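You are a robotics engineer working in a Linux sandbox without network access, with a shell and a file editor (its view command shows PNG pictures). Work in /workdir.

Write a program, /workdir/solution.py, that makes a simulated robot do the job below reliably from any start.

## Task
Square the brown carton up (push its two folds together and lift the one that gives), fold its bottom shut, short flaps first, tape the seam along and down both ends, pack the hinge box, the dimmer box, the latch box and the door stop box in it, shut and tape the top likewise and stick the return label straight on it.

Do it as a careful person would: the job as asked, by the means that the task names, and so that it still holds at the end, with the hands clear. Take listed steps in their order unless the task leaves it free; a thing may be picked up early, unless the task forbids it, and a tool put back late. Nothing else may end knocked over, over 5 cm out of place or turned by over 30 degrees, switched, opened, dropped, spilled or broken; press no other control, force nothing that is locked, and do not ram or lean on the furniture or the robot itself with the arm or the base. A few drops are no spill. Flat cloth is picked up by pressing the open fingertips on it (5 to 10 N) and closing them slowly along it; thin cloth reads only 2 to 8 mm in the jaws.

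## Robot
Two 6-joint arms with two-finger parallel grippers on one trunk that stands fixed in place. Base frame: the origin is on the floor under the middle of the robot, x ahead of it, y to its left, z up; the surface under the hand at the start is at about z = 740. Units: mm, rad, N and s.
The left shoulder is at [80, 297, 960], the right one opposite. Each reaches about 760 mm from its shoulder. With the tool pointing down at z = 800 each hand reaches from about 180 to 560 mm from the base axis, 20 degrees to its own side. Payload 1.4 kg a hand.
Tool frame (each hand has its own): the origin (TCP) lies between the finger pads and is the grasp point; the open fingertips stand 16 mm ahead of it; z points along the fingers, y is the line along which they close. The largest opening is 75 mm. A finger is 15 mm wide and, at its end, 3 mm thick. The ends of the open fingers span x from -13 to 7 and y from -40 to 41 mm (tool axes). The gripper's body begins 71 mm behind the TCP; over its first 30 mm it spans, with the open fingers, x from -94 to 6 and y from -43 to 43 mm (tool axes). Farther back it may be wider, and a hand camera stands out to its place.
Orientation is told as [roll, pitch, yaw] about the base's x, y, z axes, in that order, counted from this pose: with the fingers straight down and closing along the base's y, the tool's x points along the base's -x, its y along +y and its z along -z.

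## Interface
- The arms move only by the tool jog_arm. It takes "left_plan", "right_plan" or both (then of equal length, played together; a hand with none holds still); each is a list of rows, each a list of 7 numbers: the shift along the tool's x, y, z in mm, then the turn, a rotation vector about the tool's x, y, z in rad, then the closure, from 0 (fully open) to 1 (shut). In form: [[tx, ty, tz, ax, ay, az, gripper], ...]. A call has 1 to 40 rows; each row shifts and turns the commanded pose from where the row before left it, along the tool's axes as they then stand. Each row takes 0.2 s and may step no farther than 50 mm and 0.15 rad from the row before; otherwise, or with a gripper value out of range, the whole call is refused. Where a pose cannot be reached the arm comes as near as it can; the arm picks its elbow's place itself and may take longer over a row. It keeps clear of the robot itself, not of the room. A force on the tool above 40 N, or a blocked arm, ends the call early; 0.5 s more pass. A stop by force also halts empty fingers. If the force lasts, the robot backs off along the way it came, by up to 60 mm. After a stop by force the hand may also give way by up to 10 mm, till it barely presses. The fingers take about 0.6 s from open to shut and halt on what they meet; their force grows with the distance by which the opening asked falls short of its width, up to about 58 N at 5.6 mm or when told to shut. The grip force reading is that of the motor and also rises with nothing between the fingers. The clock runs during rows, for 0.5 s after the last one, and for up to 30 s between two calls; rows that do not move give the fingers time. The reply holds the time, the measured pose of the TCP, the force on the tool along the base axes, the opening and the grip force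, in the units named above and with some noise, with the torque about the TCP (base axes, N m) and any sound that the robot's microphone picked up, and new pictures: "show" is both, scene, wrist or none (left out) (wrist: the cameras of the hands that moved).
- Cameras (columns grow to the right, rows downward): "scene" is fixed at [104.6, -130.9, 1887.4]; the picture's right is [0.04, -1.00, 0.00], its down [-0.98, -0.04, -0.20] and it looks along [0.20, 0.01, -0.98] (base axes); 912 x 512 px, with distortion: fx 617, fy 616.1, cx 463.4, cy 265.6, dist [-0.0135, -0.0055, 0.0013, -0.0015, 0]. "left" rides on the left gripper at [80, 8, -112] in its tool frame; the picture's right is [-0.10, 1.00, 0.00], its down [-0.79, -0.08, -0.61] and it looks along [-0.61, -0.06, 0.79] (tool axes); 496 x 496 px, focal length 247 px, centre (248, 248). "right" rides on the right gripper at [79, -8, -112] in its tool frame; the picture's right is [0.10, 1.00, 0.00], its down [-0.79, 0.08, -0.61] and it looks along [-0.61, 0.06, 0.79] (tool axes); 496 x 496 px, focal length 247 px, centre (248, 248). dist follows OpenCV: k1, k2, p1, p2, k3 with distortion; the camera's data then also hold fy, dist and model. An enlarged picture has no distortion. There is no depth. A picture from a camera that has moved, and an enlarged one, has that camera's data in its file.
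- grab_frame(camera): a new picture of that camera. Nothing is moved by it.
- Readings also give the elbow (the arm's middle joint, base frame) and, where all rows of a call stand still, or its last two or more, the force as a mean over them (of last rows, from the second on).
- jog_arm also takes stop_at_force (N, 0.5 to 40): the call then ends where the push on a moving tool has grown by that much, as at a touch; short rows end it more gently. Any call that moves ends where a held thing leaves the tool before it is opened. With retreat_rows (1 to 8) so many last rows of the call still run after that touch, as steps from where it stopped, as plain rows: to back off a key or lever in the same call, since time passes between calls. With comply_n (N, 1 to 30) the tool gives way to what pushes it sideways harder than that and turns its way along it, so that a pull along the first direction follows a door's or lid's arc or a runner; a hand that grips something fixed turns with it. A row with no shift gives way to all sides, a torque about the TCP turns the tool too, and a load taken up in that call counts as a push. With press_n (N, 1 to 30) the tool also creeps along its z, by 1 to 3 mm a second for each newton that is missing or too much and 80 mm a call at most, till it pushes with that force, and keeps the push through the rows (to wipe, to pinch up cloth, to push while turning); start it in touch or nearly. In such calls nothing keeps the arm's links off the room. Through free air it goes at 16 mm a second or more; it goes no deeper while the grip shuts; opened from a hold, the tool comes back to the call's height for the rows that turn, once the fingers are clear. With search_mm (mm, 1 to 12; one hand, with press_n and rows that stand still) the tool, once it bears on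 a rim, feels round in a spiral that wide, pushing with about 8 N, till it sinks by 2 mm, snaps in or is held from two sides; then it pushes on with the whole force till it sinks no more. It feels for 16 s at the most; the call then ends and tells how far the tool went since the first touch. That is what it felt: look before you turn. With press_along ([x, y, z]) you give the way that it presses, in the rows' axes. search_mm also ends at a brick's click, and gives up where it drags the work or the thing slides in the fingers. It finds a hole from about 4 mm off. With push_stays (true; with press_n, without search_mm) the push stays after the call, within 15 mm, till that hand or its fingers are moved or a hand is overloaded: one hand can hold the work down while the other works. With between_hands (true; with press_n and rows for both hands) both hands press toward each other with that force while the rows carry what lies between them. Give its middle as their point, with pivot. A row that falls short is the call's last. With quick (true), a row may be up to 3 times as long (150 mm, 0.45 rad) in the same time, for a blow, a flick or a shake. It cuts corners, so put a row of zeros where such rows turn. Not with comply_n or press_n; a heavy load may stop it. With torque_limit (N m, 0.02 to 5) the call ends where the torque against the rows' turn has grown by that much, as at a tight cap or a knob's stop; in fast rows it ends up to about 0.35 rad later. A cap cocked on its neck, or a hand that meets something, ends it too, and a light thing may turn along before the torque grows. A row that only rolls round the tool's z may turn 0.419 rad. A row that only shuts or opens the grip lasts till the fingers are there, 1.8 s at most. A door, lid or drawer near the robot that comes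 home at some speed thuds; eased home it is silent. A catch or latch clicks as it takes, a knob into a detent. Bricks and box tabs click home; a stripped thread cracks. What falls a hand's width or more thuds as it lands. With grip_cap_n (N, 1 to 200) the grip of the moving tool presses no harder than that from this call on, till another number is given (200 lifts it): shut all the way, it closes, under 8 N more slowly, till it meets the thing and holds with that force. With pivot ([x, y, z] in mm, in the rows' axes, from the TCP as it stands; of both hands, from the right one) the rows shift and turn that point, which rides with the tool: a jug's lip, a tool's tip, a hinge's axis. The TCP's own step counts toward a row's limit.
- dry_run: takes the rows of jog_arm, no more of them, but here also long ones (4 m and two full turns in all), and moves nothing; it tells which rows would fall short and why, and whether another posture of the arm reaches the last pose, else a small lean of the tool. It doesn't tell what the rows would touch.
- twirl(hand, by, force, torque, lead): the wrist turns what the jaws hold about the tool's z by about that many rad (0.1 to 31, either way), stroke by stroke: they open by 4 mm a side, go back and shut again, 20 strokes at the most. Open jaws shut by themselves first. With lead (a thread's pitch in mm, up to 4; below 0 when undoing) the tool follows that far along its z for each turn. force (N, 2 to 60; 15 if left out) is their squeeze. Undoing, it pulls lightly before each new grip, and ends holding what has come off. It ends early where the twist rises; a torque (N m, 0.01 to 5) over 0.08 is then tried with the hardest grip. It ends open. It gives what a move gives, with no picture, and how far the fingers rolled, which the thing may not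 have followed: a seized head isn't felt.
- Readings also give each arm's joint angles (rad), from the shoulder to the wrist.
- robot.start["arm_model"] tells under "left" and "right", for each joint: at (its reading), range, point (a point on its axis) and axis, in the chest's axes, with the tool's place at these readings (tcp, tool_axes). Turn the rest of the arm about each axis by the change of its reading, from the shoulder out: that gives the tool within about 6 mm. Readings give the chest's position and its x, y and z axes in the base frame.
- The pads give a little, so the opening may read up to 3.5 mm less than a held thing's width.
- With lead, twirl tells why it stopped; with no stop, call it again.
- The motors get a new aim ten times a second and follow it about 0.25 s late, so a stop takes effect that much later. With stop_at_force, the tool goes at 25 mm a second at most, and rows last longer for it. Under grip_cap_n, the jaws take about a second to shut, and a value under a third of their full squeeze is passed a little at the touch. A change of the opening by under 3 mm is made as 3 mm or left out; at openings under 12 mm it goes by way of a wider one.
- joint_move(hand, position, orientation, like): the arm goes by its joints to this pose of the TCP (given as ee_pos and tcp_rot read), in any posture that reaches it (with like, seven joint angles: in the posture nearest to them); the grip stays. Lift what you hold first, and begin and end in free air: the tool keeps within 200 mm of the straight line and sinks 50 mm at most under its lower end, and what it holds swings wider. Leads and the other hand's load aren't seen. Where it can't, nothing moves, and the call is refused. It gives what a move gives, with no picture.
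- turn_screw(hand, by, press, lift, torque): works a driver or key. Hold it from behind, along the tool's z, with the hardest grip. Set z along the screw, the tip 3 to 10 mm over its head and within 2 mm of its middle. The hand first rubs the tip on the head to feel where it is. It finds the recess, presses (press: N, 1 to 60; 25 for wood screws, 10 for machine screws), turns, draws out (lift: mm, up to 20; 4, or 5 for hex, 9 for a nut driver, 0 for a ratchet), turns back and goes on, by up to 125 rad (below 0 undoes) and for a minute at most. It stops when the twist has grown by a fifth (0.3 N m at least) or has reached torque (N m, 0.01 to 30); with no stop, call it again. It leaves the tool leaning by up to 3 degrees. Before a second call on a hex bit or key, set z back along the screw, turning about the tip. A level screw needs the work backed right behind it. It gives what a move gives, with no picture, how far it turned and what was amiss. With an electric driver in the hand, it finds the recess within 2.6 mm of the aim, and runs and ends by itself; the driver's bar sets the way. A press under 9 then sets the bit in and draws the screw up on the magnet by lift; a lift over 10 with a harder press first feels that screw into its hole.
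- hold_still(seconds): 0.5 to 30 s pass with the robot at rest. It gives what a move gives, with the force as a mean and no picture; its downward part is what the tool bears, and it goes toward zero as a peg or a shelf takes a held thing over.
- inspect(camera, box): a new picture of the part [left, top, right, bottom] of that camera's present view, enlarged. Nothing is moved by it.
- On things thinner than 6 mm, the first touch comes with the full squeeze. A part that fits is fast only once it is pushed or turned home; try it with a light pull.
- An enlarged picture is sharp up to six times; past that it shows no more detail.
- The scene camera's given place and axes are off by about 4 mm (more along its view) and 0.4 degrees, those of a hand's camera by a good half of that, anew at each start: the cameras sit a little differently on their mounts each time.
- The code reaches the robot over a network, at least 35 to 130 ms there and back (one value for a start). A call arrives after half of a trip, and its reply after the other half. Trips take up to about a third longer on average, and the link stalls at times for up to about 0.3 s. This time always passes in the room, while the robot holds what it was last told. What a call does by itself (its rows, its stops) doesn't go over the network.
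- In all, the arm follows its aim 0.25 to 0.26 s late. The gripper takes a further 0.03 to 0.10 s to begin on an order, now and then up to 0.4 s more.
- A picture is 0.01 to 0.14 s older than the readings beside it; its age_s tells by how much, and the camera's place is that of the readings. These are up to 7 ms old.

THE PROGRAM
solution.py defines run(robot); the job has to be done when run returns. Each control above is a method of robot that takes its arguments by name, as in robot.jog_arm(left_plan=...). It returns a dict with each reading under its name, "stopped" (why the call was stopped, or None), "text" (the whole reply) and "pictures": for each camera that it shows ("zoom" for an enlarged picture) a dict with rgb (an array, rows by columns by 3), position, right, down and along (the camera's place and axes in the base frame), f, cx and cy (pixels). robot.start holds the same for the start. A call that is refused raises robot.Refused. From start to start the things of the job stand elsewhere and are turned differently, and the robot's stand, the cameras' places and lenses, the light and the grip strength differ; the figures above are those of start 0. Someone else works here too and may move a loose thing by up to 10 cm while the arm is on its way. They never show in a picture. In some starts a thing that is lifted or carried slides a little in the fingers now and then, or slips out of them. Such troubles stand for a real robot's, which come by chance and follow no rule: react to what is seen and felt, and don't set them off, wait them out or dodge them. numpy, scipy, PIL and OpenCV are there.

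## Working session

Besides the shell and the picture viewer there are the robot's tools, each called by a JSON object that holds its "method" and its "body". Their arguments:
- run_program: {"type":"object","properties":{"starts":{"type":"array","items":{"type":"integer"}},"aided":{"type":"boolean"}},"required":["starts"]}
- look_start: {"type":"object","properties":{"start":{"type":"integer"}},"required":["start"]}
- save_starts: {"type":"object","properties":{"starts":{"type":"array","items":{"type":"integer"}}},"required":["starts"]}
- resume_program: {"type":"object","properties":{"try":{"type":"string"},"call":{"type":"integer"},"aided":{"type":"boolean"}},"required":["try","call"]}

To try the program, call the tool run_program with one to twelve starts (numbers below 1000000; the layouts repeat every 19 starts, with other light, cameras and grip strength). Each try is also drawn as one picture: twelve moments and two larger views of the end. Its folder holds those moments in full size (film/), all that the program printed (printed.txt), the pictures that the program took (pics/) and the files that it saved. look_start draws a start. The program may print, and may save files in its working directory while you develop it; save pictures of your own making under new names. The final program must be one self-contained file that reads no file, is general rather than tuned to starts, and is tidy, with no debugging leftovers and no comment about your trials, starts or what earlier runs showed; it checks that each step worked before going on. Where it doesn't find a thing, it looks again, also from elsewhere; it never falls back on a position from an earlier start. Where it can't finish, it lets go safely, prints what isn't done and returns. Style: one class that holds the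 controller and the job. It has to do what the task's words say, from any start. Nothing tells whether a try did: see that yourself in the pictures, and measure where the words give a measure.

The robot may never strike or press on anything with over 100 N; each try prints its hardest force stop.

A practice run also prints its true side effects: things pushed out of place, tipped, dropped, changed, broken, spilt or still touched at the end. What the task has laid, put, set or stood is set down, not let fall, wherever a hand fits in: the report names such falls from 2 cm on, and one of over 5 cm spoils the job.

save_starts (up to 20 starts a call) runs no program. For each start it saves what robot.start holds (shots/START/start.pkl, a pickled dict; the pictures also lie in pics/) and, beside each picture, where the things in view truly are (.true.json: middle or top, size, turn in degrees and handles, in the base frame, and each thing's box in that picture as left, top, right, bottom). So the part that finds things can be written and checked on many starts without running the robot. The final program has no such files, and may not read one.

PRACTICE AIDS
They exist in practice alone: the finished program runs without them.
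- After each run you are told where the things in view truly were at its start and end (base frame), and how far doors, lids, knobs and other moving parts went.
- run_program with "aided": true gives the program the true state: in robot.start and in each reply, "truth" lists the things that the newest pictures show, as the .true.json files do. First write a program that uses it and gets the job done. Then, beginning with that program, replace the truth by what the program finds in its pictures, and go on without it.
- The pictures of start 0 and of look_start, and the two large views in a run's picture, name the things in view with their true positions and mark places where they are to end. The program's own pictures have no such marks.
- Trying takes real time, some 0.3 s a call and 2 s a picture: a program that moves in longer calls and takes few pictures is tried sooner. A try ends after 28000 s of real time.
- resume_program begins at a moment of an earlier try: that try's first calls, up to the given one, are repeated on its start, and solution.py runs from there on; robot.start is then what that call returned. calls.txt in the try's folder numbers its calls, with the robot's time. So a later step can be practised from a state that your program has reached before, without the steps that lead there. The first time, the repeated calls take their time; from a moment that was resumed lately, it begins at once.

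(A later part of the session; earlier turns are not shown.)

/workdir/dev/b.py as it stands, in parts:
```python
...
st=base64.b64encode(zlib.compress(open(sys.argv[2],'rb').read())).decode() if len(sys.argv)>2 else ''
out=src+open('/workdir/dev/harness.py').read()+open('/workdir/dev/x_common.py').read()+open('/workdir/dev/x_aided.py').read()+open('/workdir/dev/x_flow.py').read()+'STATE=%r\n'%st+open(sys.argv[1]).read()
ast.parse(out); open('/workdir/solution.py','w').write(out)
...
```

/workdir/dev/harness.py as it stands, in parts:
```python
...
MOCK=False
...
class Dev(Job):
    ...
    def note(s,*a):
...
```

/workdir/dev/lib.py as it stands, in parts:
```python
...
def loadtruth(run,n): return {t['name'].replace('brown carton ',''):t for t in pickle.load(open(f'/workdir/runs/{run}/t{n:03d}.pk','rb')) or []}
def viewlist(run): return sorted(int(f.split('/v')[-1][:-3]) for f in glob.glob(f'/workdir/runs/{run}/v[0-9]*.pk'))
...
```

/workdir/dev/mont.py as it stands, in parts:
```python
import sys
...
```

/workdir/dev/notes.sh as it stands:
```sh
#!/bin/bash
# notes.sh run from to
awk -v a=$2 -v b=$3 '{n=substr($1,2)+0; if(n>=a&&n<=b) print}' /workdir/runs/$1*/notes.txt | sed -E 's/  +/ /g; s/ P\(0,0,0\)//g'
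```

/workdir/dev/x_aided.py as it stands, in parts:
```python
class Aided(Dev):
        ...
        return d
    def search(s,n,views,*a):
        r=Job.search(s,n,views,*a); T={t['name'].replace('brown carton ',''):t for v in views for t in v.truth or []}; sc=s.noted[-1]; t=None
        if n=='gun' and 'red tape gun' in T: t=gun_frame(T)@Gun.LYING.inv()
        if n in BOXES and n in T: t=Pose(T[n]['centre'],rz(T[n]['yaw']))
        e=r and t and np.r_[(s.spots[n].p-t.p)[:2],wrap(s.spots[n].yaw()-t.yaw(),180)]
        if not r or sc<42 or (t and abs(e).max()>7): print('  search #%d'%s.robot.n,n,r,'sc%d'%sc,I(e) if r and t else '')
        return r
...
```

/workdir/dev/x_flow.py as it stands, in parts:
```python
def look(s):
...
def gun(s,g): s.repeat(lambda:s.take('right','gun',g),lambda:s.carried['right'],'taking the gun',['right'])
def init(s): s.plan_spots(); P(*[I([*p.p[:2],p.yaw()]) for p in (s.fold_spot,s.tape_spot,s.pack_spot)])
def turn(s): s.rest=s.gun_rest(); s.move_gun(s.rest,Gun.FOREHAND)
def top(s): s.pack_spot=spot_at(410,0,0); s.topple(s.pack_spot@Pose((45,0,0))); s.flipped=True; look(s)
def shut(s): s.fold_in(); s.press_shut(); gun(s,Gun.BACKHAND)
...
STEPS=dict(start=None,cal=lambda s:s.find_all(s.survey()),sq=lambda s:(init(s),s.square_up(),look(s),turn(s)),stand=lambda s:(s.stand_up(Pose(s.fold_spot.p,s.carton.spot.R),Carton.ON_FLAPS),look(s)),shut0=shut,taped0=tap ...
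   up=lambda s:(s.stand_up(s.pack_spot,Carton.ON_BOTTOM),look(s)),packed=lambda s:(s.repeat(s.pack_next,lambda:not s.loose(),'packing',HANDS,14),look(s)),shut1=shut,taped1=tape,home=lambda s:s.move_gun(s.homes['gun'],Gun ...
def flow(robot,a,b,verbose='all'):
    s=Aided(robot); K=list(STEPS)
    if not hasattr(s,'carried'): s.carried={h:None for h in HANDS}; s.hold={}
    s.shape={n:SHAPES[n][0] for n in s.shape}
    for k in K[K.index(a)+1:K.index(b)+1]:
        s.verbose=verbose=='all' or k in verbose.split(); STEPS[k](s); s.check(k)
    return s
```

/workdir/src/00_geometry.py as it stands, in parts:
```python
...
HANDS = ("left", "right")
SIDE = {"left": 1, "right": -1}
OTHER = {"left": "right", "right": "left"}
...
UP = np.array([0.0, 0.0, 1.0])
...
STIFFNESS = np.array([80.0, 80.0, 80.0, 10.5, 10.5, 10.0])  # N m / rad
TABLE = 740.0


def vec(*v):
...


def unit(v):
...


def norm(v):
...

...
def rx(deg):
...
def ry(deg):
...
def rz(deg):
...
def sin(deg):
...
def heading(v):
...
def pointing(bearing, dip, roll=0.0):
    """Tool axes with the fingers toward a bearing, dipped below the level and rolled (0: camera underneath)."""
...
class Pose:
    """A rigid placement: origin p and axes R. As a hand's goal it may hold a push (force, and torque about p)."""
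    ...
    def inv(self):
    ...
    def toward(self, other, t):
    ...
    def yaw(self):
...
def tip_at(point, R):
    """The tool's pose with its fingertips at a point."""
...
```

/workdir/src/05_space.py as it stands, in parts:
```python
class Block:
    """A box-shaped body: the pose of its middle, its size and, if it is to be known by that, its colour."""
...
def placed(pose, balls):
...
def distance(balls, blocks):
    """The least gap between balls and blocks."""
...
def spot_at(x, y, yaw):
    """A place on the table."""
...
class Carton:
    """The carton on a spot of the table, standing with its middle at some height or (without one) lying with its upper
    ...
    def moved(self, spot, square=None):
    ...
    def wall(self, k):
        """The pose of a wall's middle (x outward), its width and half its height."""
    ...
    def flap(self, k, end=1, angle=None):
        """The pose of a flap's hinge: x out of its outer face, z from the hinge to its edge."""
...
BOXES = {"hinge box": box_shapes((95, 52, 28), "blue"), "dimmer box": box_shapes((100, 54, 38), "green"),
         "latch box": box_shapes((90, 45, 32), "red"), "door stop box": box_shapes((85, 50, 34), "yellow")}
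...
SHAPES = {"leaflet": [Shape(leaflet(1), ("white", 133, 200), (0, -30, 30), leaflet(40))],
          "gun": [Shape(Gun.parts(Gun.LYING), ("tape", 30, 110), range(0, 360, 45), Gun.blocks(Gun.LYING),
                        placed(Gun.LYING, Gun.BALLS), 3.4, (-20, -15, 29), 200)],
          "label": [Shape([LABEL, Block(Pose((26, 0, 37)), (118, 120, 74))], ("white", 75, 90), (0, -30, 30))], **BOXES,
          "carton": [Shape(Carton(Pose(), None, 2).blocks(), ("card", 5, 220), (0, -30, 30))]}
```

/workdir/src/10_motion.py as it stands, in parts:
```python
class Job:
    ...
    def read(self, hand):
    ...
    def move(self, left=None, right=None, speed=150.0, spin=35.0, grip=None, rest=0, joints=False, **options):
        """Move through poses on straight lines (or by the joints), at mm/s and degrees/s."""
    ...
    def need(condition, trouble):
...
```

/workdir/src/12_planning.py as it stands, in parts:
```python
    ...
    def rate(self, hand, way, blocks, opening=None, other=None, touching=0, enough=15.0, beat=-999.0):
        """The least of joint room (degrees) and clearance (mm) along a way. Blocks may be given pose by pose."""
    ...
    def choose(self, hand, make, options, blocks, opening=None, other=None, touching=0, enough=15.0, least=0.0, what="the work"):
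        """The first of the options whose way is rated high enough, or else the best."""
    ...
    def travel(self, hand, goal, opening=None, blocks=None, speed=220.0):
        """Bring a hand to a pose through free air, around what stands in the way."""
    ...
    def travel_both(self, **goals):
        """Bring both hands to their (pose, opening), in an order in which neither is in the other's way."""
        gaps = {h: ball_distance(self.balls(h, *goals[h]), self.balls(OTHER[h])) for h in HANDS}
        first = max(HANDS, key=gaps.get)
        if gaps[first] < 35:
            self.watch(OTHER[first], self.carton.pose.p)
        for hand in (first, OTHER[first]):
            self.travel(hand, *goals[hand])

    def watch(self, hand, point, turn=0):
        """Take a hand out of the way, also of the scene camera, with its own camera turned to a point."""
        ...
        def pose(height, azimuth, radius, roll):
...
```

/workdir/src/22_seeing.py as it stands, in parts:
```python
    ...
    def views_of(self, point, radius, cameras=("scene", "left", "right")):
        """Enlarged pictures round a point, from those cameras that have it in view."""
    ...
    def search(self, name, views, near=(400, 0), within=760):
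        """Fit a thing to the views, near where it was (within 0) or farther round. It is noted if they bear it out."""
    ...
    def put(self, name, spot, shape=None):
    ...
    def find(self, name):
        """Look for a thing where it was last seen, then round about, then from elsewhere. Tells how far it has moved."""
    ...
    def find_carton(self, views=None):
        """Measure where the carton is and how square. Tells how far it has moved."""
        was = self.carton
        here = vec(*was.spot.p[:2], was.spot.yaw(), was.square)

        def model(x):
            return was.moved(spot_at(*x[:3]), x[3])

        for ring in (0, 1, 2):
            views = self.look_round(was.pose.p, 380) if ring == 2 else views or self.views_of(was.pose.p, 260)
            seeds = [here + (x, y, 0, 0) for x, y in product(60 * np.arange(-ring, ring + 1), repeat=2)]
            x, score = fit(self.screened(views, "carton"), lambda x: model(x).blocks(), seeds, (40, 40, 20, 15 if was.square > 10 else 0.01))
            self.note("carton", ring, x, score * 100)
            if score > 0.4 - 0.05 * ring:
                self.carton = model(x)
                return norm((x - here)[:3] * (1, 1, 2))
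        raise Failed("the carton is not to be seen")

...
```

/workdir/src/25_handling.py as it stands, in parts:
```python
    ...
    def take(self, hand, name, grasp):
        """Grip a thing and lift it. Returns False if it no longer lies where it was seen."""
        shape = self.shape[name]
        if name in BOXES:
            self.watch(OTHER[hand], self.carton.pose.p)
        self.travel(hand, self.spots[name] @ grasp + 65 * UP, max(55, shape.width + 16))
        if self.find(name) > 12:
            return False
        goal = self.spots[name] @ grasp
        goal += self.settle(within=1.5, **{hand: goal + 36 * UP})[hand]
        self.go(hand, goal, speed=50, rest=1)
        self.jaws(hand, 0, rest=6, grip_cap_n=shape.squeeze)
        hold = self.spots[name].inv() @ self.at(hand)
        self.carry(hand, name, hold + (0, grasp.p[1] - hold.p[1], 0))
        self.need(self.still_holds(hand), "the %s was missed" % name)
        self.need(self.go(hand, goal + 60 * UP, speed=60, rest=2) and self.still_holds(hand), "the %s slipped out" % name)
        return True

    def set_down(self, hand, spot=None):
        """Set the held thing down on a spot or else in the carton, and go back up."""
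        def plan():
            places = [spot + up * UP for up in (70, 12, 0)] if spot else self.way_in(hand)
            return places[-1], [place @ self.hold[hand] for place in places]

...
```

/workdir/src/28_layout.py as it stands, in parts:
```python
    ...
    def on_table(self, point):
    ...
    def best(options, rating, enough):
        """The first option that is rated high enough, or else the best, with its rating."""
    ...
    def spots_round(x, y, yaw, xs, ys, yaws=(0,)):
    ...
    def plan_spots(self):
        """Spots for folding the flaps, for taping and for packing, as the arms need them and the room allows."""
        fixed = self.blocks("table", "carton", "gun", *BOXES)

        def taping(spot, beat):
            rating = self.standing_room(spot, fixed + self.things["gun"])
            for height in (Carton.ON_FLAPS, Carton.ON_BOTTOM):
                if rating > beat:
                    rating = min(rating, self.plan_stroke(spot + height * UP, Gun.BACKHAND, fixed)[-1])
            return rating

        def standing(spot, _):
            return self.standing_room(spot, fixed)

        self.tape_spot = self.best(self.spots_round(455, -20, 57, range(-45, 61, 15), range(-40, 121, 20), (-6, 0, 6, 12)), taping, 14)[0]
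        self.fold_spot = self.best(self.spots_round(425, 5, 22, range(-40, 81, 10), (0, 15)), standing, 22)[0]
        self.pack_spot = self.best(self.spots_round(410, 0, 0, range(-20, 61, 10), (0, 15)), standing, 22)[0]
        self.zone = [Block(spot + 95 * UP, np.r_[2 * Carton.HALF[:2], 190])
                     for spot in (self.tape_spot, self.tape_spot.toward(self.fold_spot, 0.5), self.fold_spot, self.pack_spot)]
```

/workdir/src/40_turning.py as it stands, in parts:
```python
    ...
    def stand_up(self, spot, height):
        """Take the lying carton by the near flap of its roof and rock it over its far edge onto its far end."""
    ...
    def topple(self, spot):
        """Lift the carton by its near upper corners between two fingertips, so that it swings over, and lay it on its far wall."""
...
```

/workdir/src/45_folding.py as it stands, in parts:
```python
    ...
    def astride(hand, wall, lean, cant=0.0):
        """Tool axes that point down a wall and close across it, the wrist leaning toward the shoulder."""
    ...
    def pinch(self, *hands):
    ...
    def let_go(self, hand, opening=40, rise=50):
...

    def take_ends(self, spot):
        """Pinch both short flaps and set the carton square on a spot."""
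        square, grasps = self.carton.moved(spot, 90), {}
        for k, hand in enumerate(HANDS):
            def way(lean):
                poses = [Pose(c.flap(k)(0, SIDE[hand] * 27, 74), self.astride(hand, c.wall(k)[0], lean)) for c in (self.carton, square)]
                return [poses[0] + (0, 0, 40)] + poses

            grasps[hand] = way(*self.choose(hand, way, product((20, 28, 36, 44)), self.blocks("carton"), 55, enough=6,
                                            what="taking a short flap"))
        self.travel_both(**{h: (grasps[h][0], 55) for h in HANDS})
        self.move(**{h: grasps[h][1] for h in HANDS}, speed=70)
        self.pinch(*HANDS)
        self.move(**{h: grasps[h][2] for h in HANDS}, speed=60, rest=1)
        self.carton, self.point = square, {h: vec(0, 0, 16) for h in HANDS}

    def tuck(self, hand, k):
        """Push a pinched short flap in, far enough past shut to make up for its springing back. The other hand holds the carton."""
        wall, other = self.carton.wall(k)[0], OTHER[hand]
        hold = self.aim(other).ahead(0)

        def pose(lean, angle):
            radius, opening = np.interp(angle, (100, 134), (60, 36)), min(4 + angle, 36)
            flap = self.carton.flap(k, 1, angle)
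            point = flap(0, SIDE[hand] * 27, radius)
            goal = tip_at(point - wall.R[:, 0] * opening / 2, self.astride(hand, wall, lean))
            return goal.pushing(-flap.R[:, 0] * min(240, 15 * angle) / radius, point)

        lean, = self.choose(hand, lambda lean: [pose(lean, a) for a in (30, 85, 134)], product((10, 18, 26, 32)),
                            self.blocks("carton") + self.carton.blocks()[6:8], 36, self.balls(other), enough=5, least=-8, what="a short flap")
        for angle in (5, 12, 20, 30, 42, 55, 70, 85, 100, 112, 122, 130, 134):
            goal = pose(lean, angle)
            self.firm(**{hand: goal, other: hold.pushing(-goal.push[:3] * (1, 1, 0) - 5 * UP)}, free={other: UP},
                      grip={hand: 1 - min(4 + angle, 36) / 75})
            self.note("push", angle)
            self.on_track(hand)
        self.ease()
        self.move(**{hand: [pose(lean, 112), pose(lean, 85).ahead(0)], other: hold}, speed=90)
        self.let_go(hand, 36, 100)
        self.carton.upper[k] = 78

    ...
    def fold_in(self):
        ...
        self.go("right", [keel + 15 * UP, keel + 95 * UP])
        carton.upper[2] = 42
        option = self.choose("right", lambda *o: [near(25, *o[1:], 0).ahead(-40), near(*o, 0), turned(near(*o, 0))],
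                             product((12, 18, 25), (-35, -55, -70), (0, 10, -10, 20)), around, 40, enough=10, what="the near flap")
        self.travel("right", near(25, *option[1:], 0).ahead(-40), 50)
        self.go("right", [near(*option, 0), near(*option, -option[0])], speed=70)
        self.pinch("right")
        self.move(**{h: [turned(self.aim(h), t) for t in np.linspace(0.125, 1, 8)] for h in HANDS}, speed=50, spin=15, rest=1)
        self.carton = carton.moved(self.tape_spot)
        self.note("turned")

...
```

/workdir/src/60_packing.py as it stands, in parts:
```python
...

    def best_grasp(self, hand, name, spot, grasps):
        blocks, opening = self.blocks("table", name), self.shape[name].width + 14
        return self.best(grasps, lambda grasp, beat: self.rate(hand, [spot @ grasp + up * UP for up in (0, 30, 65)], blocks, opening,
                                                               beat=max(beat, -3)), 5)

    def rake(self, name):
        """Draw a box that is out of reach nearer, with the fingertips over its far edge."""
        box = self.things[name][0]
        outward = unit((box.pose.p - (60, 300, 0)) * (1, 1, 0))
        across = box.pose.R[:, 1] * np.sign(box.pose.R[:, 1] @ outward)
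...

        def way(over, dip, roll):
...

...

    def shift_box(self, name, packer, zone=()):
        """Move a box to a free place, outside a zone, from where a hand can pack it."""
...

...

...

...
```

View /tmp/m.png

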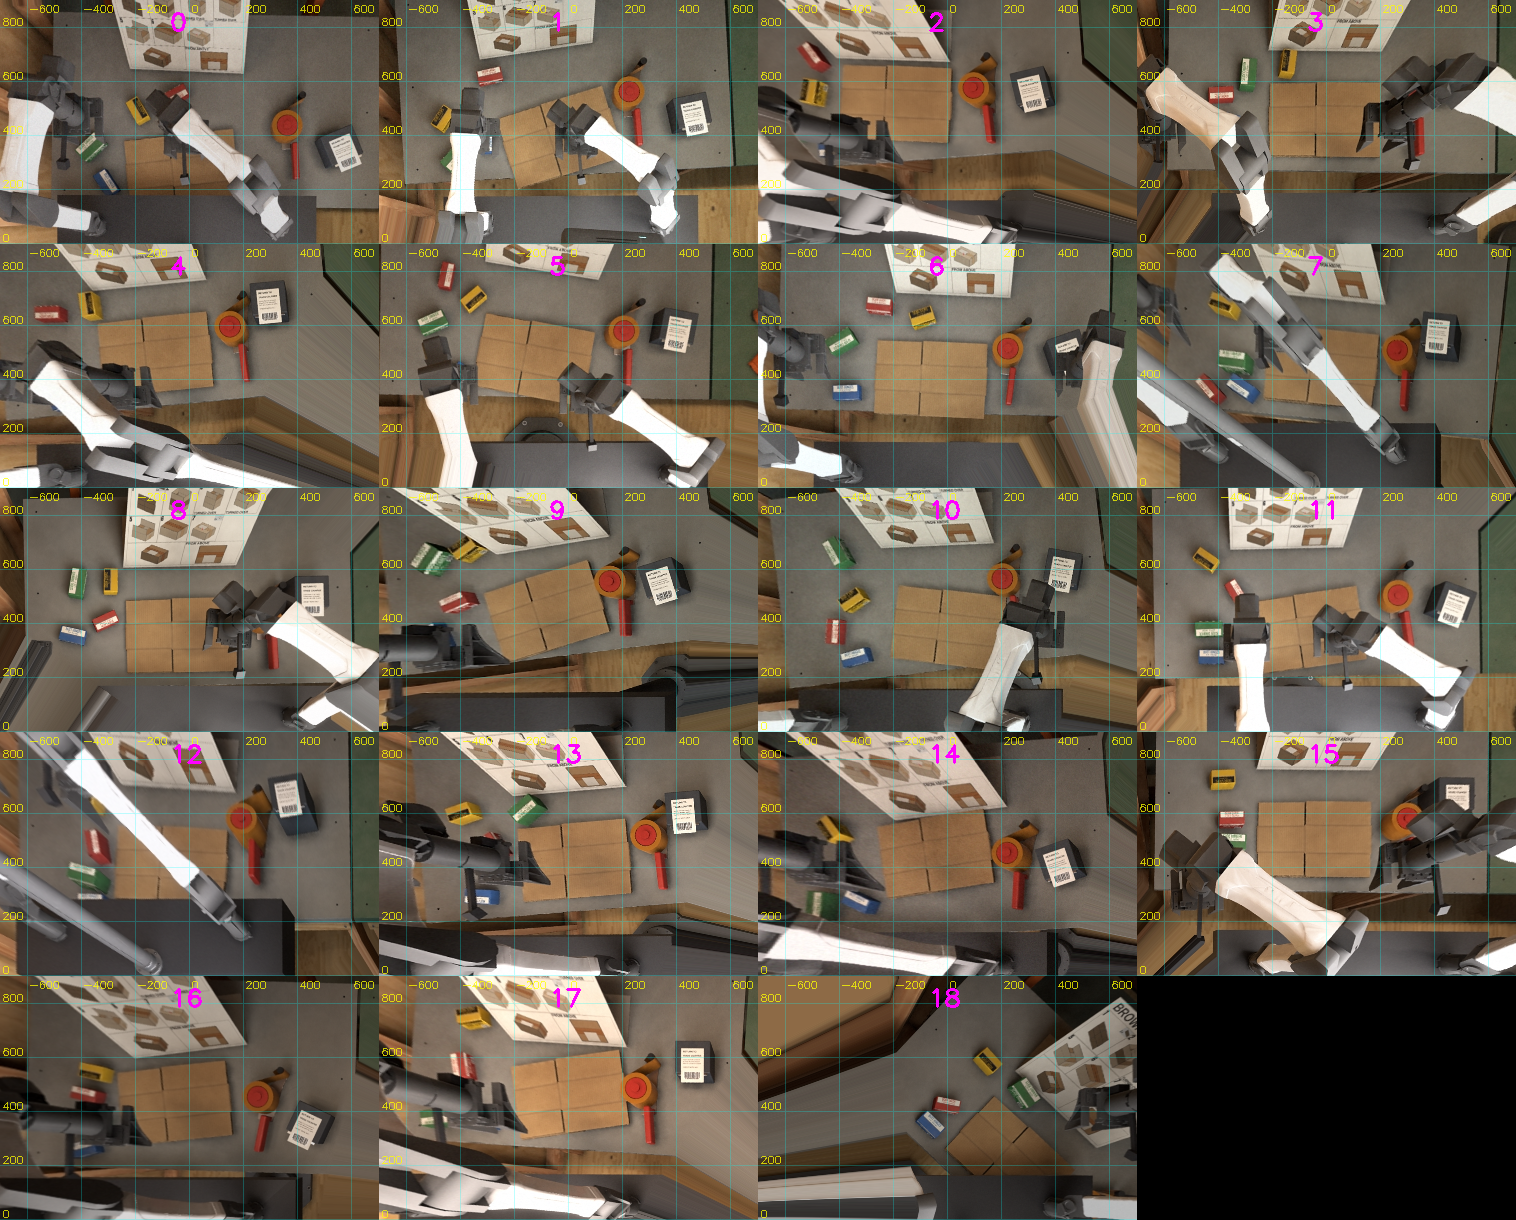

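```bash
cd /workdir && python3 - <<'E'
p='src/60_packing.py'; s=open(p).read()
a=s.index('    def best_grasp'); b=s.index('    def rake')
s=s[:a]+'''    def best_grasp(self, name, spot, grasps):
        blocks, opening = self.blocks("table", name), self.shape[name].width + 14
        return self.best(grasps, lambda grasp, beat: self.rate("left", [spot @ grasp + up * UP for up in (0, 30, 65)], blocks, opening,
                                                               beat=max(beat, -3)), 5)

'''+s[b:]
a=s.index('    def shift_box')
s=s[:a]+'''    def shift_box(self, name):
        """Move a box out of the carton's way, to a place from where it can be packed."""
        grasp, room = self.best_grasp(name, self.spots[name],
                                      self.grasps(name, (-15, -30, 0, -42, 15, -52, 30), (0, 12, -12, 21, -21, 28, -28), (0, 14, -14)))
        if room < 1:
            return self.rake(name)
        balls, blocks, packing = self.shape[name].balls, self.blocks("table", name) + self.zone, self.grasps(name, shifts=(0,))

        def rating(place, beat):
            worst = min((distance(placed(place, balls), blocks) - 20) / 3, self.on_table(place.p) - 30)
            for grasps in ([grasp], packing):
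                if worst > max(beat, 0):
                    worst = min(worst, self.best_grasp(name, place, grasps)[1])
            return worst

        turn = heading(grasp.R[:, 1]) - 90
        places = [Pose(SHOULDER + rz(azimuth) @ vec(radius, 0, 0), rz(azimuth - turn + skew)) for skew, radius, azimuth in
                  product((0, 40, -40, 80, -80), (380, 350, 410, 320, 440, 290, 470, 500, 530), sorted(range(-20, 61, 4), key=lambda a: abs(a - 15)))]
        place, room = self.best(places, rating, 5)
        self.note("shift", name, place.p, place.yaw(), room)
        self.need(room > 0, "there is no free place for the %s" % name)
        if self.take("left", name, grasp):
            self.set_down("left", place)
            self.find(name)

    def in_carton(self, point):
        carton = self.carton
        return bool(carton and carton.height == Carton.ON_BOTTOM and (abs(carton.pose.inv()(point)) < Carton.HALF)[:2].all())

    def far_end(self):
        """The end of the carton away from the left shoulder: only there has the hand room to set a box down."""
        return -np.sign(self.carton.spot.inv()(SHOULDER)[1])

    def way_in(self):
        """The way of the held box down between the flaps, to a corner at the far end."""
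        name, carton, end, hold = self.carried["left"], self.carton, self.far_end(), self.hold["left"]
        length, width, _ = self.shape[name].looks[0].size
        blocks = carton.blocks()[:8] + self.blocks("table", "carton")

        def way(pitch, inner, gap, lean, side):
            R = ry(-side * lean) @ rx(end * pitch) @ rz(90 + 90 * end - heading(hold.R[:, 1]))
            place = Pose((side * (width / 2 + gap), end * (length / 2 + inner), 2 * Carton.BOARD + (width * sin(lean) + length * abs(sin(pitch))) / 2), R)
            return [carton.spot @ (place + (-side * inward, 0, up)) for inward, up in ((20, 200), (14, 130), (2, 50), (0, 14), (0, 0))]

        def rating(option, beat):
            places = way(*option)[::-1]
            room = distance(placed(places[0], self.shape[name].balls), blocks) - 7
            return room if room <= beat else min(room, self.rate("left", [p @ hold for p in places], blocks, width + 3, beat=beat))

        option, room = self.best(product((0, 7, -7, 14, -14), (8, 13, 4), (12, 17, 7, 2), (6, 11, 0), (1, -1)), rating, 5)
        self.note("way", name, option, room)
        self.need(room > -7, "there is no room for the %s in the carton" % name)
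        return way(*option)

    def loose(self):
        """The boxes that are not packed, the nearest first."""
        return sorted((name for name in BOXES if not self.in_carton(self.spots[name].p)), key=lambda name: norm(self.spots[name].p - SHOULDER))

    def packed(self):
        return [name for name in BOXES if name not in self.loose()]

    def put_carton(self, carton):
        """Note where the carton is, with the boxes in it."""
        for name in self.packed():
            self.put(name, carton.spot @ self.carton.spot.inv() @ self.spots[name])
        self.carton = carton

    def look_in(self):
        """See from above how the boxes lie in the carton."""
        def over(dip):
            return [self.carton.spot @ tip_at((-10, 0, 220), pointing(90 * self.far_end(), dip))]

        self.travel("left", *over(*self.choose("left", over, product((85, 78, 70, 60)), self.blocks(), 75, enough=3, what="a look")), 75)
        views = self.views_of(self.carton.pose.p, 260)
        self.find_carton(views)
        for name in self.packed():
            if not self.search(name, views, self.spots[name].p, 0):
                self.find(name)

    def turn_carton(self, spot):
        self.take_ends(spot, ["left"])
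        self.let_go("left")
        self.look_in()

    def pack_next(self):
        """Take the next step of packing: two boxes go in at one end, then the carton is turned for the other two."""
        self.find_carton()
        if sum(self.carton.spot.inv()(self.spots[name].p)[1] * self.far_end() > 0 for name in self.packed()) > 1:
            return self.turn_carton(self.pack_spots[int(self.far_end() < 0)])
        for name in self.loose():
            grasp, room = self.best_grasp(name, self.spots[name], self.grasps(name))
            if room > 0:
                if self.take("left", name, grasp):
                    self.set_down("left")
                    self.look_in()
                return
        self.shift_box(self.loose()[0])
'''
s=s.replace("outward = unit((box.pose.p - (60, 300, 0)) * (1, 1, 0))","outward = unit((box.pose.p - SHOULDER) * (1, 1, 0))")
open(p,'w').write(s)
p='src/00_geometry.py'; s=open(p).read()
s=s.replace("TABLE = 740.0\n","TABLE = 740.0\nSHOULDER = np.array([60.0, 300.0, TABLE])  # where the left arm's first axis meets the table's plane\n"); open(p,'w').write(s)
p='src/25_handling.py'; s=open(p).read()
s=s.replace('''        if name in BOXES:
            self.watch(OTHER[hand], self.carton.pose.p)
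''','').replace("self.way_in(hand)","self.way_in()"); open(p,'w').write(s)
p='src/22_seeing.py'; s=open(p).read()
s=s.replace("                self.carton = model(x)\n","                self.put_carton(model(x))\n"); open(p,'w').write(s)
p='src/28_layout.py'; s=open(p).read()
a=s.index("        self.pack_spot = ")
s=s[:a]+'''        pack = self.best(self.spots_round(405, 85, 18, range(-40, 81, 10), (0, 15)),
                         lambda spot, _: min(standing(spot, _), distance(vec([(*spot(0, 0, 20), 150)]), fixed[2:])), 22)[0]
        self.pack_spots = pack, pack @ Pose(R=rz(-98))
        self.zone = [Block(spot + 95 * UP, np.r_[2 * Carton.HALF[:2], 190]) for t in np.linspace(0, 1, 5)
                     for spot in (self.tape_spot.toward(self.fold_spot, t), pack.toward(self.pack_spots[1], t))]
'''
open(p,'w').write(s)
p='src/45_folding.py'; s=open(p).read()
a=s.index('    def take_ends'); b=s.index('    def tuck')
s=s[:a]+'''    def take_ends(self, spot, hands=HANDS):
        """Pinch the short flaps and set the carton square on a spot."""
        stages, grasps = [self.carton] + [self.carton.moved(self.carton.spot.toward(spot, t), 90) for t in np.linspace(0.125, 1, 8)], {}
        for k, hand in enumerate(hands):
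            def way(lean):
                poses = [Pose(c.flap(k)(0, SIDE[hand] * 27, 74), self.astride(hand, c.wall(k)[0], lean)) for c in stages]
                return [poses[0] + (0, 0, 40)] + poses

            grasps[hand] = way(*self.choose(hand, way, product((20, 28, 36, 44)), self.blocks("carton"), 55, enough=6,
                                            what="taking a short flap"))
        self.travel_both(**{h: (grasps[h][0], 55) for h in hands})
        self.move(**{h: grasps[h][1] for h in hands}, speed=70)
        self.pinch(*hands)
        self.move(**{h: grasps[h][2:] for h in hands}, speed=60, spin=20, rest=1)
        self.put_carton(stages[-1])
        self.point = {h: vec(0, 0, 16) for h in HANDS}

'''+s[b:]
s=s.replace("for angle in (5, 12, 20, 30, 42, 55, 70, 85, 100, 112, 122, 130, 134):","for angle in (5, 12, 20, 30, 42, 55, 70, 85, 100, 112, 122) + ((127, 128) if self.packed() else (130, 134)):")
s=s.replace("        self.carton = carton.moved(self.tape_spot)\n","        self.put_carton(carton.moved(self.tape_spot))\n")
s=s.replace('self.blocks("carton")','self.blocks("carton", *self.packed())')
open(p,'w').write(s)
p='src/12_planning.py'; s=open(p).read()
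s=s.replace('''self.balls(OTHER[h])) for h in HANDS}
        first = max(HANDS, key=gaps.get)''','''self.balls(OTHER[h])) for h in goals}
        first = max(goals, key=gaps.get)''').replace('''        for hand in (first, OTHER[first]):
            self.travel''','''        for hand in sorted(goals, key=gaps.get, reverse=True):
            self.travel''').replace("Bring both hands to their (pose","Bring hands to their (pose"); open(p,'w').write(s)
p='dev/x_flow.py'; s=open(p).read()
s=s.replace("def top(s): s.pack_spot=spot_at(410,0,0); s.topple(s.pack_spot@Pose((45,0,0)))","def top(s): s.topple(s.pack_spots[0]@Pose((35,0,0)))").replace("'packing',HANDS,14),look(s))","'packing',['left'],14),s.turn_carton(s.pack_spots[0]))").replace("s.stand_up(s.pack_spot,","s.stand_up(s.pack_spots[0],").replace("s.tape_spot,s.pack_spot)","s.tape_spot,s.pack_spots[0])")
s=s.replace("    s.shape={n:SHAPES[n][0] for n in s.shape}\n","    s.shape={n:SHAPES[n][0] for n in s.shape}\n    if hasattr(s,'pack_spot'): s.pack_spots=[spot_at(405,85,18),spot_at(405,85,-80)]\n"); open(p,'w').write(s)
p='dev/x_aided.py'; s=open(p).read()
s=s.replace("    def search(s,n,views,*a):\n","    def search(s,n,views,*a):\n        if MOCK: return True\n"); open(p,'w').write(s)
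E
rm /tmp/mock/notes.txt; time dev/f.sh 063 up home "packed shut1 taped1" -v | grep -v '^   '; grep -h 'shift\|way' /tmp/mock/notes.txt | cut -c1-50
```

```text
resume at call 355
CK packed call 475 t=603
CK shut1 call 600 t=706
CK taped1 call 710 t=790
CK home call 725 t=811
mock: 357 s
#360 way hinge box [ 0  8 12 11  1] 8.6 |l e(4,2,3
#362 way hinge box [ 0  8 12 11  1] 8.6 |l e(4,-3,
#385 way latch box [ 0  8 12  6 -1] 5.3 |l e(4,-1,
#387 way latch box [ 0  8 12  6 -1] 5.3 |l e(2,-3,
#420 way door stop box [ 0  8 12  6  1] 6.8 |l e(6
#422 way door stop box [ 0  8 12  6  1] 6.8 |l e(4
#445 way dimmer box [ 7  8 12 11 -1] 5.6 |l e(6,1,
#447 way dimmer box [ 7  8 12 11 -1] 5.6 |l e(3,0,
real	0m55.610s
user	0m48.889s
sys	0m0.701s
```

{"method": "resume_program", "body": {"try": "063_start8", "call": 353, "aided": true}}

```text
start 8: the program crashed; ended at 828 s after 345 calls; force stops 0; side effects: returns back top is still touched; returns front top is still touched; returns gun is still touched; picture: runs/069_start8/film.png
truly, at the start (base frame, mm): brown carton middle [353.0, 120.0, 742.0], turned -89.0 degrees; hinge box middle [352.0, 436.0, 754.0], turned -103.0 degrees; brown carton inside top [308.0, 119.0, 828.0], turned -89.0 degrees; dimmer box middle [543.0, 418.0, 759.0], turned -9.0 degrees; latch box middle [405.0, 316.0, 756.0], turned 115.0 degrees; door stop box middle [550.0, 297.0, 757.0], turned -1.0 degrees; return label middle [464.0, -403.0, 815.0], turned -89.0 degrees; brown carton back bottom flap middle [262.0, -52.0, 752.0], turned to 0.0 degrees (shut 90.0, open 0.0); brown carton back wall middle [356.0, -50.0, 752.0], turned to 178.0 degrees (shut 90.0, open 0.0); brown carton front bottom flap middle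 [259.0, 118.0, 742.0], turned to 0.0 degrees (shut 90.0, open 0.0); brown carton left bottom flap middle [262.0, 153.0, 749.0], turned to 0.0 degrees (shut 90.0, open 0.0); brown carton back top flap middle [450.0, -48.0, 752.0], turned to 0.0 degrees (shut 90.0, open 0.0); brown carton left wall middle [352.0, 155.0, 749.0], turned to 2.0 degrees (shut 90.0, open 0.0); brown carton front top flap middle [447.0, 122.0, 742.0], turned to 0.0 degrees (shut 90.0, open 0.0); brown carton left top flap middle [442.0, 157.0, 749.0], turned to 0.0 degrees (shut 90.0, open 0.0); red tape gun middle [379.0, -271.0, 769.0], turned 3.0 degrees
truly, at the end (base frame, mm): brown carton middle [498.0, 46.0, 792.0], turned -34.0 degrees; latch box middle [474.0, -77.0, 763.0], turned 144.0 degrees; return label middle [464.0, -403.0, 815.0], turned -89.0 degrees; brown carton left top flap middle [385.0, 18.0, 839.0], turned to 90.0 degrees (shut 90.0, open 0.0); red tape gun middle [574.0, -130.0, 955.0], turned -22.0 degrees; brown carton left wall middle [349.0, 42.0, 792.0], turned to 89.8 degrees (shut 90.0, open 0.0); brown carton front top flap middle [474.0, 10.0, 843.0], turned to 90.1 degrees (shut 90.0, open 0.0); brown carton back top flap middle [425.0, -62.0, 843.0], turned to 90.3 degrees (shut 90.0, open 0.0); brown carton back wall middle [401.0, -98.0, 792.0], turned to 90.2 degrees (shut 90.0, open 0.0); brown carton right top flap middle [515.0, -70.0, 839.0], turned to 90.0 degrees (shut 90.0, open 0.0); brown carton right wall middle [550.0, -94.0, 792.0], turned to 89.8 degrees (shut 90.0, open 0.0); leaflet middle [708.0, 42.0, 873.0], turned -89.0 degrees; label feeder middle [490.0, -403.0, 777.0], turned -89.0 degrees
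truly, parts that move: brown carton back bottom flap turns from 90 (shut) to 0 (open) degrees: 0 at the start, 0 to 90.1 on the way, 90 at the end; brown carton back wall turns from 90 (shut) to 0 (open) degrees: 178 at the start, 90.1 to 178 on the way, 90.2 at the end; brown carton front bottom flap turns from 90 (shut) to 0 (open) degrees: 0 at the start, 0 to 90.1 on the way, 90 at the end; brown carton left bottom flap turns from 90 (shut) to 0 (open) degrees: 0 at the start, 0 to 89.9 on the way, 89.7 at the end; brown carton back top flap turns from 90 (shut) to 0 (open) degrees: 0 at the start, -12.5 to 90.3 on the way, 90.3 at the end; brown carton left wall turns from 90 (shut) to 0 (open) degrees: 2 at the start, 2 to 89.9 on the way, 89.8 at the end; brown carton front top flap turns from 90 (shut) to 0 (open) degrees: 0 at the start, -2.8 to 90.3 on the way, 90.1 at the end; brown carton left top flap turns from 90 (shut) to 0 (open) degrees: 0 at the start, -1 to 127.9 on the way, 90 at the end
3
 carton #438 (411,88,-78) sq91 sc53 err(-2,1,1,-1) (1,0,-3,0) (90,90,90,90)
  held #457 door stop box [-0.6 -0.1 -4.1  0.6 -2.3  0.3] 56.1
 carton #476 (411,89,-78) sq91 sc54 err(-2,1,1,-1) (1,0,-3,0) (90,90,90,90)
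  [492] STOP stopped in row 5 (left hand): the held thing left the tool; the commanded pose is now the 
While packing, the left arm met something on its way.
  search #496 dimmer box False sc8 
  search #498 dimmer box False sc-33 
  dimmer box moved 39.7 #507
 carton #510 (409,90,-79) sq92 sc53 err(-3,0,0,1) (1,0,-3,0) (90,90,90,90)
  held #525 dimmer box [ 0.1 -0.2 -5.   0.2 -1.4  0.7] 75.6
 carton #543 (411,88,-78) sq91 sc51 err(-1,1,1,0) (1,0,-3,0) (90,90,90,90)
 carton #553 (393,82,13) sq91 sc58 err(2,4,0,0) (0,0,-3,0) (90,90,90,90)
CK packed call 553 t=676
  search #677 gun False sc32 
  search #680 gun True sc36 (1,0,-1)
  gun moved 12.6 #680
  search #684 gun True sc38 (1,1,0)
CK shut1 call 688 t=816
 carton #698 (400,4,53) sq62 sc37 err(-3,58,-3,-27) (90,90,90,90) (90,90,90,90)
Traceback (most recent call last):
  File "solution.py", line 2024, in run
    def run(robot): flow(robot,'up','home','packed shut1 taped1')
                    ~~~~^^^^^^^^^^^^^^^^^^^^^^^^^^^^^^^^^^^^^^^^^
  File "solution.py", line 2021, in flow
    s.verbose=verbose=='all' or k in verbose.split(); STEPS[k](s); s.check(k)
                                                      ~~~~~~~~^^^
  File "solution.py", line 2012, in tape
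    def tape(s): s.tape(); s.move_gun(s.rest,Gun.BACKHAND); look(s)
                 ~~~~~~^^
  File "solution.py", line 1609, in tape
    roll(-wall - gap, 6, 5, force, 0, force and 1)
    ~~~~^^^^^^^^^^^^^^^^^^^^^^^^^^^^^^^^^^^^^^^^^^
  File "solution.py", line 1601, in roll
    self.on_track("right", within=26)
    ~~~~~~~~~~~~~^^^^^^^^^^^^^^^^^^^^
  File "solution.py", line 693, in on_track
    self.need(norm(self.at(hand)(point) - self.aim(hand)(point)) < within, "the %s hand was held back" % hand)
    ~~~~~~~~~^^^^^^^^^^^^^^^^^^^^^^^^^^^^^^^^^^^^^^^^^^^^^^^^^^^^^^^^^^^^^^^^^^^^^^^^^^^^^^^^^^^^^^^^^^^^^^^^^
  File "solution.py", line 1870, in need
    if not MOCK: Job.need(*a)
                 ~~~~~~~~^^^^
  File "solution.py", line 688, in need
    raise Failed(trouble)
<run_path>.Failed: the right hand was held back
```

```bash
cd /workdir && cat runs/069_start8/printed.txt | head -14 | cut -c1-150; dev/notes.sh 069 356 700 | grep -v 'search\|carton\|push\|held' | sed -E 's/ (Bbf|fbf|lbf|rbf|lw|rw)=[0-9]+//g' | cut -c1-150; cat > /tmp/t4.py <<'E'
exec(open('/workdir/dev/lib.py').read())
run='069_start8'
for n in viewlist(run):
    T=loadtruth(run,n)
    if n in(542,543,541,494,495,496,506,507):
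        c=T.get('brown carton'); 
        print(n,[(k,T[k]['centre'],T[k]['yaw'],T[k]['tilt']) for k in BOXES if k in T and (k[0:2]=='di' or n==542)])
print([n for n in viewlist(run) if n>670])
E
python3 /tmp/t4.py; grep '^#49[0-2] ' runs/069_start8/log.txt | cut -c1-420; python3 dev/mont.py 3 430 runs/069_start8/v{542,541,696,697,698}.png
```

```text
 carton #358 (389,81,16) sq91 sc64 err(1,4,0,0) (0,0,-3,0) (90,90,90,90)
 carton #390 (390,81,16) sq91 sc66 err(3,4,0,0) (0,0,-3,0) (90,90,90,90)
  held #407 latch box [-5.   0.2 -7.9 -0.3  1.9 -0.2] 82.3
 carton #438 (411,88,-78) sq91 sc53 err(-2,1,1,-1) (1,0,-3,0) (90,90,90,90)
  held #457 door stop box [-0.6 -0.1 -4.1  0.6 -2.3  0.3] 56.1
 carton #476 (411,89,-78) sq91 sc54 err(-2,1,1,-1) (1,0,-3,0) (90,90,90,90)
  [492] STOP stopped in row 5 (left hand): the held thing left the tool; the commanded pose is now the 
While packing, the left arm met something on its way.
  search #496 dimmer box False sc8 
  search #498 dimmer box False sc-33 
  dimmer box moved 39.7 #507
 carton #510 (409,90,-79) sq92 sc53 err(-3,0,0,1) (1,0,-3,0) (90,90,90,90)
  held #525 dimmer box [ 0.1 -0.2 -5.   0.2 -1.4  0.7] 75.6
 carton #543 (411,88,-78) sq91 sc51 err(-1,1,1,0) (1,0,-3,0) (90,90,90,90)
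#367 way hinge box [ 0 8 12 11 1] 8.3 |l e(-4,0,-2) w51 |r e(1,0,1) w74 ftf=-2 (471,104,792) -74.0
#372 way hinge box [ 0 8 12 11 1] 8.5 |l e(-4,5,-5) w51 |r e(1,0,1) w74 ftf=-2 (471,104,792) -74.0
#376 down [-1.1 -2.3 2.4] |l e(-4,2,-3) w51 |r e(1,0,1) w74 ftf=-2 (471,104,792) -74.0
#378 down [ 0. -0.5 0.2] |l e(-4,2,-4) w51 |r e(1,0,1) w74 ftf=-2 (471,104,792) -74.0
#380 down [-2.7 1.1 0.2] |l e(-6,4,-4) w51 |r e(1,0,1) w74 ftf=-2 (471,104,792) -74.0
#383 put [-0.9 0.4 4.5] |l e(-7,4,7) w51 |r e(1,0,1) w74 ftf=-2 (471,104,792) -74.0
#402 way latch box [ 0 8 12 6 -1] 5.5 |l e(-2,0,-2) w44 |r e(1,0,1) w74 ftf=-2 (471,104,792) -74.0
#407 way latch box [ 0 8 12 6 -1] 8.9 |l e(0,1,1) w44 |r e(1,0,1) w74 ftf=-2 (471,104,792) -74.0
#411 down [0.2 0.7 1.6] |l e(1,3,2) w44 |r e(1,0,1) w74 ftf=-2 (471,104,792) -74.0
#413 down [-0.3 -1.9 0. ] |l e(1,1,2) w44 |r e(1,0,1) w74 ftf=-2 (471,104,792) -74.0
#415 down [-0.9 -1.4 0.2] |l e(0,0,2) w44 |r e(1,0,1) w74 ftf=-2 (471,104,792) -74.0
#418 put [-0.6 0.4 -0.4] |l e(0,1,3) w44 |r e(1,0,1) w74 ftf=-2 (471,104,792) -74.0
#452 way door stop box [ 0 8 12 6 1] 6.0 |l e(1,1,-2) w49 |r e(1,0,1) w74 ftf=-2 (428,1,792) -169.0
#457 way door stop box [ 0 8 12 6 -1] 5.1 |l e(-1,-1,-2) w49 |r e(1,0,1) w74 ftf=-2 (428,1,792) -169.0
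#462 down [ 0.5 -1.5 0.3] |l e(1,-2,4) w49 |r e(1,0,1) w74 ftf=-2 (428,1,792) -169.0
#464 down [0.8 0.3 0.9] |l e(2,-1,5) w49 |r e(1,0,1) w74 ftf=-2 (428,1,792) -169.0
#466 down [ 0.7 -1.1 -0.3] |l e(3,-2,5) w49 |r e(1,0,1) w74 ftf=-2 (428,1,792) -169.0
#469 put [-1.9 0.9 -2. ] |l e(0,-1,1) w49 |r e(1,0,1) w74 ftf=-2 (428,1,792) -169.0
#490 way dimmer box [ 0 8 12 11 1] 5.5 |l e(-1,0,-3) w53 |r e(1,0,1) w74 ftf=-2 (429,2,792) -169.0
#520 way dimmer box [ 0 8 12 11 1] 5.5 |l e(-1,-1,-4) w53 |r e(-1,0,-1) w74 ftf=-2 (429,2,792) -169.0
#525 way dimmer box [ 0 8 12 11 1] 5.3 |l e(2,-1,-1) w53 |r e(-1,0,-1) w74 ftf=-2 (429,2,792) -169.0
#529 down [-0.4 0.2 4.7] |l e(1,0,4) w53 |r e(-1,0,-1) w74 ftf=-2 (429,2,792) -169.0
#531 down [ 0.9 -0.1 0.4] |l e(2,0,3) w53 |r e(-1,0,-1) w74 ftf=-2 (429,2,792) -169.0
#533 down [ 0.2 -1.3 0.4] |l e(2,-2,3) w53 |r e(-1,0,-1) w74 ftf=-2 (429,2,792) -169.0
#536 put [-3.2 1.6 -3.5] |l e(-1,1,-1) w53 |r e(-1,0,-1) w74 ftf=-2 (429,2,792) -169.0
#622 far |l e(9,5,10) P(-1,0,-6) w9 |r e(2,2,8) w0 ftf=23 ltf=83 rtf=83 (500,44,793) -65.0
#628 turned |l e(0,-7,-1) P(0,-1,-6) w2 |r e(-4,-2,1) w3 Btf=-10 ftf=41 ltf=86 rtf=86 (499,46,792) -34.0
#630 far 42 |l e(-2,-10,-2) P(-3,-4,-6) w2 |r e(-3,0,1) P(2,3,-4) w3 Btf=-10 ftf=41 ltf=86 rtf=86 (498,46,792) -34.0
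#632 far 46 |l e(-2,-8,-1) P(-2,-3,-6) w20 |r e(-3,0,0) P(2,3,-4) w3 Btf=-10 ftf=44 ltf=86 rtf=86 (498,46,792) -34.0
#634 far 52 |l e(0,-3,-1) P(-1,-2,-6) w28 |r e(-3,-1,1) P(2,2,-4) w3 Btf=-10 ftf=46 ltf=87 rtf=86 (498,46,792) -34.0
#636 far 60 |l e(2,3,1) P(-1,-1,-7) w36 |r e(-2,-2,1) P(2,2,-4) w3 Btf=-10 ftf=51 ltf=87 rtf=87 (498,46,792) -34.0
#638 far 70 |l e(1,2,-1) P(-1,0,-7) w36 |r e(-3,-1,1) P(2,2,-4) w3 Btf=-10 ftf=66 ltf=88 rtf=88 (498,46,792) -34.0
#640 far 80 |l e(0,11,-6) P(0,1,-7) w36 |r e(-3,-1,1) P(2,1,-4) w3 Btf=-10 ftf=82 ltf=89 rtf=89 (498,46,792) -34.0
#642 far 90 |l e(1,13,-2) P(0,1,-7) w36 |r e(-2,-2,0) P(1,1,-4) w3 Btf=-9 ftf=90 ltf=90 rtf=90 (498,46,792) -34.0
#644 far 91 |l e(0,11,-1) P(1,-1,-8) w36 |r e(-2,-2,0) P(2,1,-4) w3 Btf=-9 ftf=90 ltf=90 rtf=90 (498,46,792) -34.0
#646 far 92 |l e(1,6,2) P(2,-3,-10) w0 |r e(-2,-2,1) P(2,1,-4) w3 Btf=-9 ftf=90 ltf=90 rtf=90 (498,46,792) -34.0
#649 near 0 |l e(-5,10,-8) P(-1,-1,-20) w0 |r e(3,2,0) P(1,2,-2) w36 Btf=4 ftf=90 ltf=90 rtf=90 (498,46,792) -34.0
#651 near 8 |l e(-4,7,-6) P(1,-4,-20) w0 |r e(0,-3,-3) P(1,2,-3) w36 Btf=7 ftf=90 ltf=90 rtf=90 (498,46,792) -34.0
#653 near 16 |l e(-2,6,-4) P(2,-6,-20) w0 |r e(-2,-6,-4) P(2,3,-4) w36 Btf=11 ftf=90 ltf=90 rtf=90 (498,46,792) -34.0
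#655 near 26 |l e(-2,6,-3) P(3,-8,-20) w0 |r e(-4,-8,-5) P(2,4,-6) w36 Btf=19 ftf=90 ltf=90 rtf=90 (498,46,792) -34.0
#657 near 38 |l e(-1,6,-1) P(3,-8,-20) w0 |r e(1,-2,-8) P(2,5,-8) w36 Btf=40 ftf=90 ltf=90 rtf=90 (498,46,792) -34.0
#659 near 50 |l e(-1,6,-2) P(3,-7,-20) w0 |r e(-1,-3,-7) P(1,4,-8) w36 Btf=51 ftf=90 ltf=90 rtf=90 (498,46,792) -34.0
#661 near 64 |l e(-1,6,-2) P(3,-7,-20) w0 |r e(-1,-4,-7) P(1,3,-7) w36 Btf=65 ftf=90 ltf=90 rtf=90 (498,46,792) -34.0
#663 near 78 |l e(-1,6,-2) P(4,-6,-20) w0 |r e(-2,-5,-5) P(0,1,-7) w36 Btf=78 ftf=90 ltf=90 rtf=90 (498,46,792) -34.0
#665 near 90 |l e(-1,6,-2) P(4,-6,-20) w0 |r e(-2,-6,-5) P(-1,1,-6) w36 Btf=90 ftf=90 ltf=90 rtf=90 (498,46,792) -34.0
#667 near 90 |l e(-1,6,-2) P(4,-6,-20) w0 |r e(-2,-5,-4) P(-1,1,-5) w36 Btf=90 ftf=90 ltf=90 rtf=90 (498,46,792) -34.0
#672 pin |l e(-2,7,-3) P(0,0,-18) w44 |r e(0,-3,-5) w36 Btf=90 ftf=89 ltf=90 rtf=90 (498,46,792) -34.0
#699 roll -149.5 6 [ 1.6 -189.8 11.2] |l e(-2,7,-3) P(0,0,-18) w44 |r e(33,-23,5) w22 Btf=90 ftf=90 ltf=90 rtf=90 (498,46,792) -34.0
495 [('dimmer box', [585.0, 414.0, 759.0], 2.0, 0)]
496 [('dimmer box', [585.0, 414.0, 759.0], 2.0, 0)]
506 [('dimmer box', [585.0, 414.0, 759.0], 2.0, 0)]
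507 [('dimmer box', [585.0, 414.0, 759.0], 2.0, 0)]
541 [('dimmer box', [469.0, 67.0, 766.0], 10.0, 0)]
542 [('hinge box', [368.0, 39.0, 761.0], 11.0, 0), ('dimmer box', [469.0, 67.0, 766.0], 10.0, 0), ('latch box', [355.0, 108.0, 763.0], 11.0, 0), ('door stop box', [451.0, 134.0, 764.0], 12.0, 0)]
543 [('dimmer box', [469.0, 67.0, 766.0], 10.0, 0)]
[673, 675, 676, 677, 678, 679, 680, 682, 683, 684, 690, 691, 692, 693, 694, 695, 696, 697, 698, 700]
#490 jog_arm {'left_plan': 7} | time: 605.6 left_ee_pos: [543.0, 417.4, 825.9] left_tcp_rot: [-0.009, -0.546, -0.111] left_force: [0.2, -0.4, -1.9] left_mean force: [0.04, -0.09, -3.36] left_ft_torque: [0.0, -0.02, 0.02] left_grip_width: 52.7 left_grasp_force: 19.2 left_joint angles: [-0.279, 0.691, 0.0, 1.562, 0.379, 1.363, -0.339] left_elbow: [241.1, 352.0, 1163.1] right_ee_pos: [333.0, -233.9, 1025.2] right_tcp_ro
#491 inspect {'camera': 'scene', 'box': [192, 109, 785, 442]} | 1.53 times; it has an f, cx and cy of its own
#492 jog_arm {'left_plan': 19} | time: 608.3 left_ee_pos: [581.7, 381.7, 890.8] left_tcp_rot: [0.059, -0.682, 0.007] left_force: [2.4, 0.5, -0.4] left_ft_torque: [0.03, -0.04, 0.0] left_grip_width: 29.0 left_grasp_force: 0.0 left_joint angles: [-0.157, 0.599, 0.0, 1.506, 0.353, 1.534, -0.117] left_elbow: [226.9, 326.1, 1178.2] right_ee_pos: [333.1, -233.8, 1025.2] right_tcp_rot: [-0.092, -0.775, 1.468] right_force: [
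```

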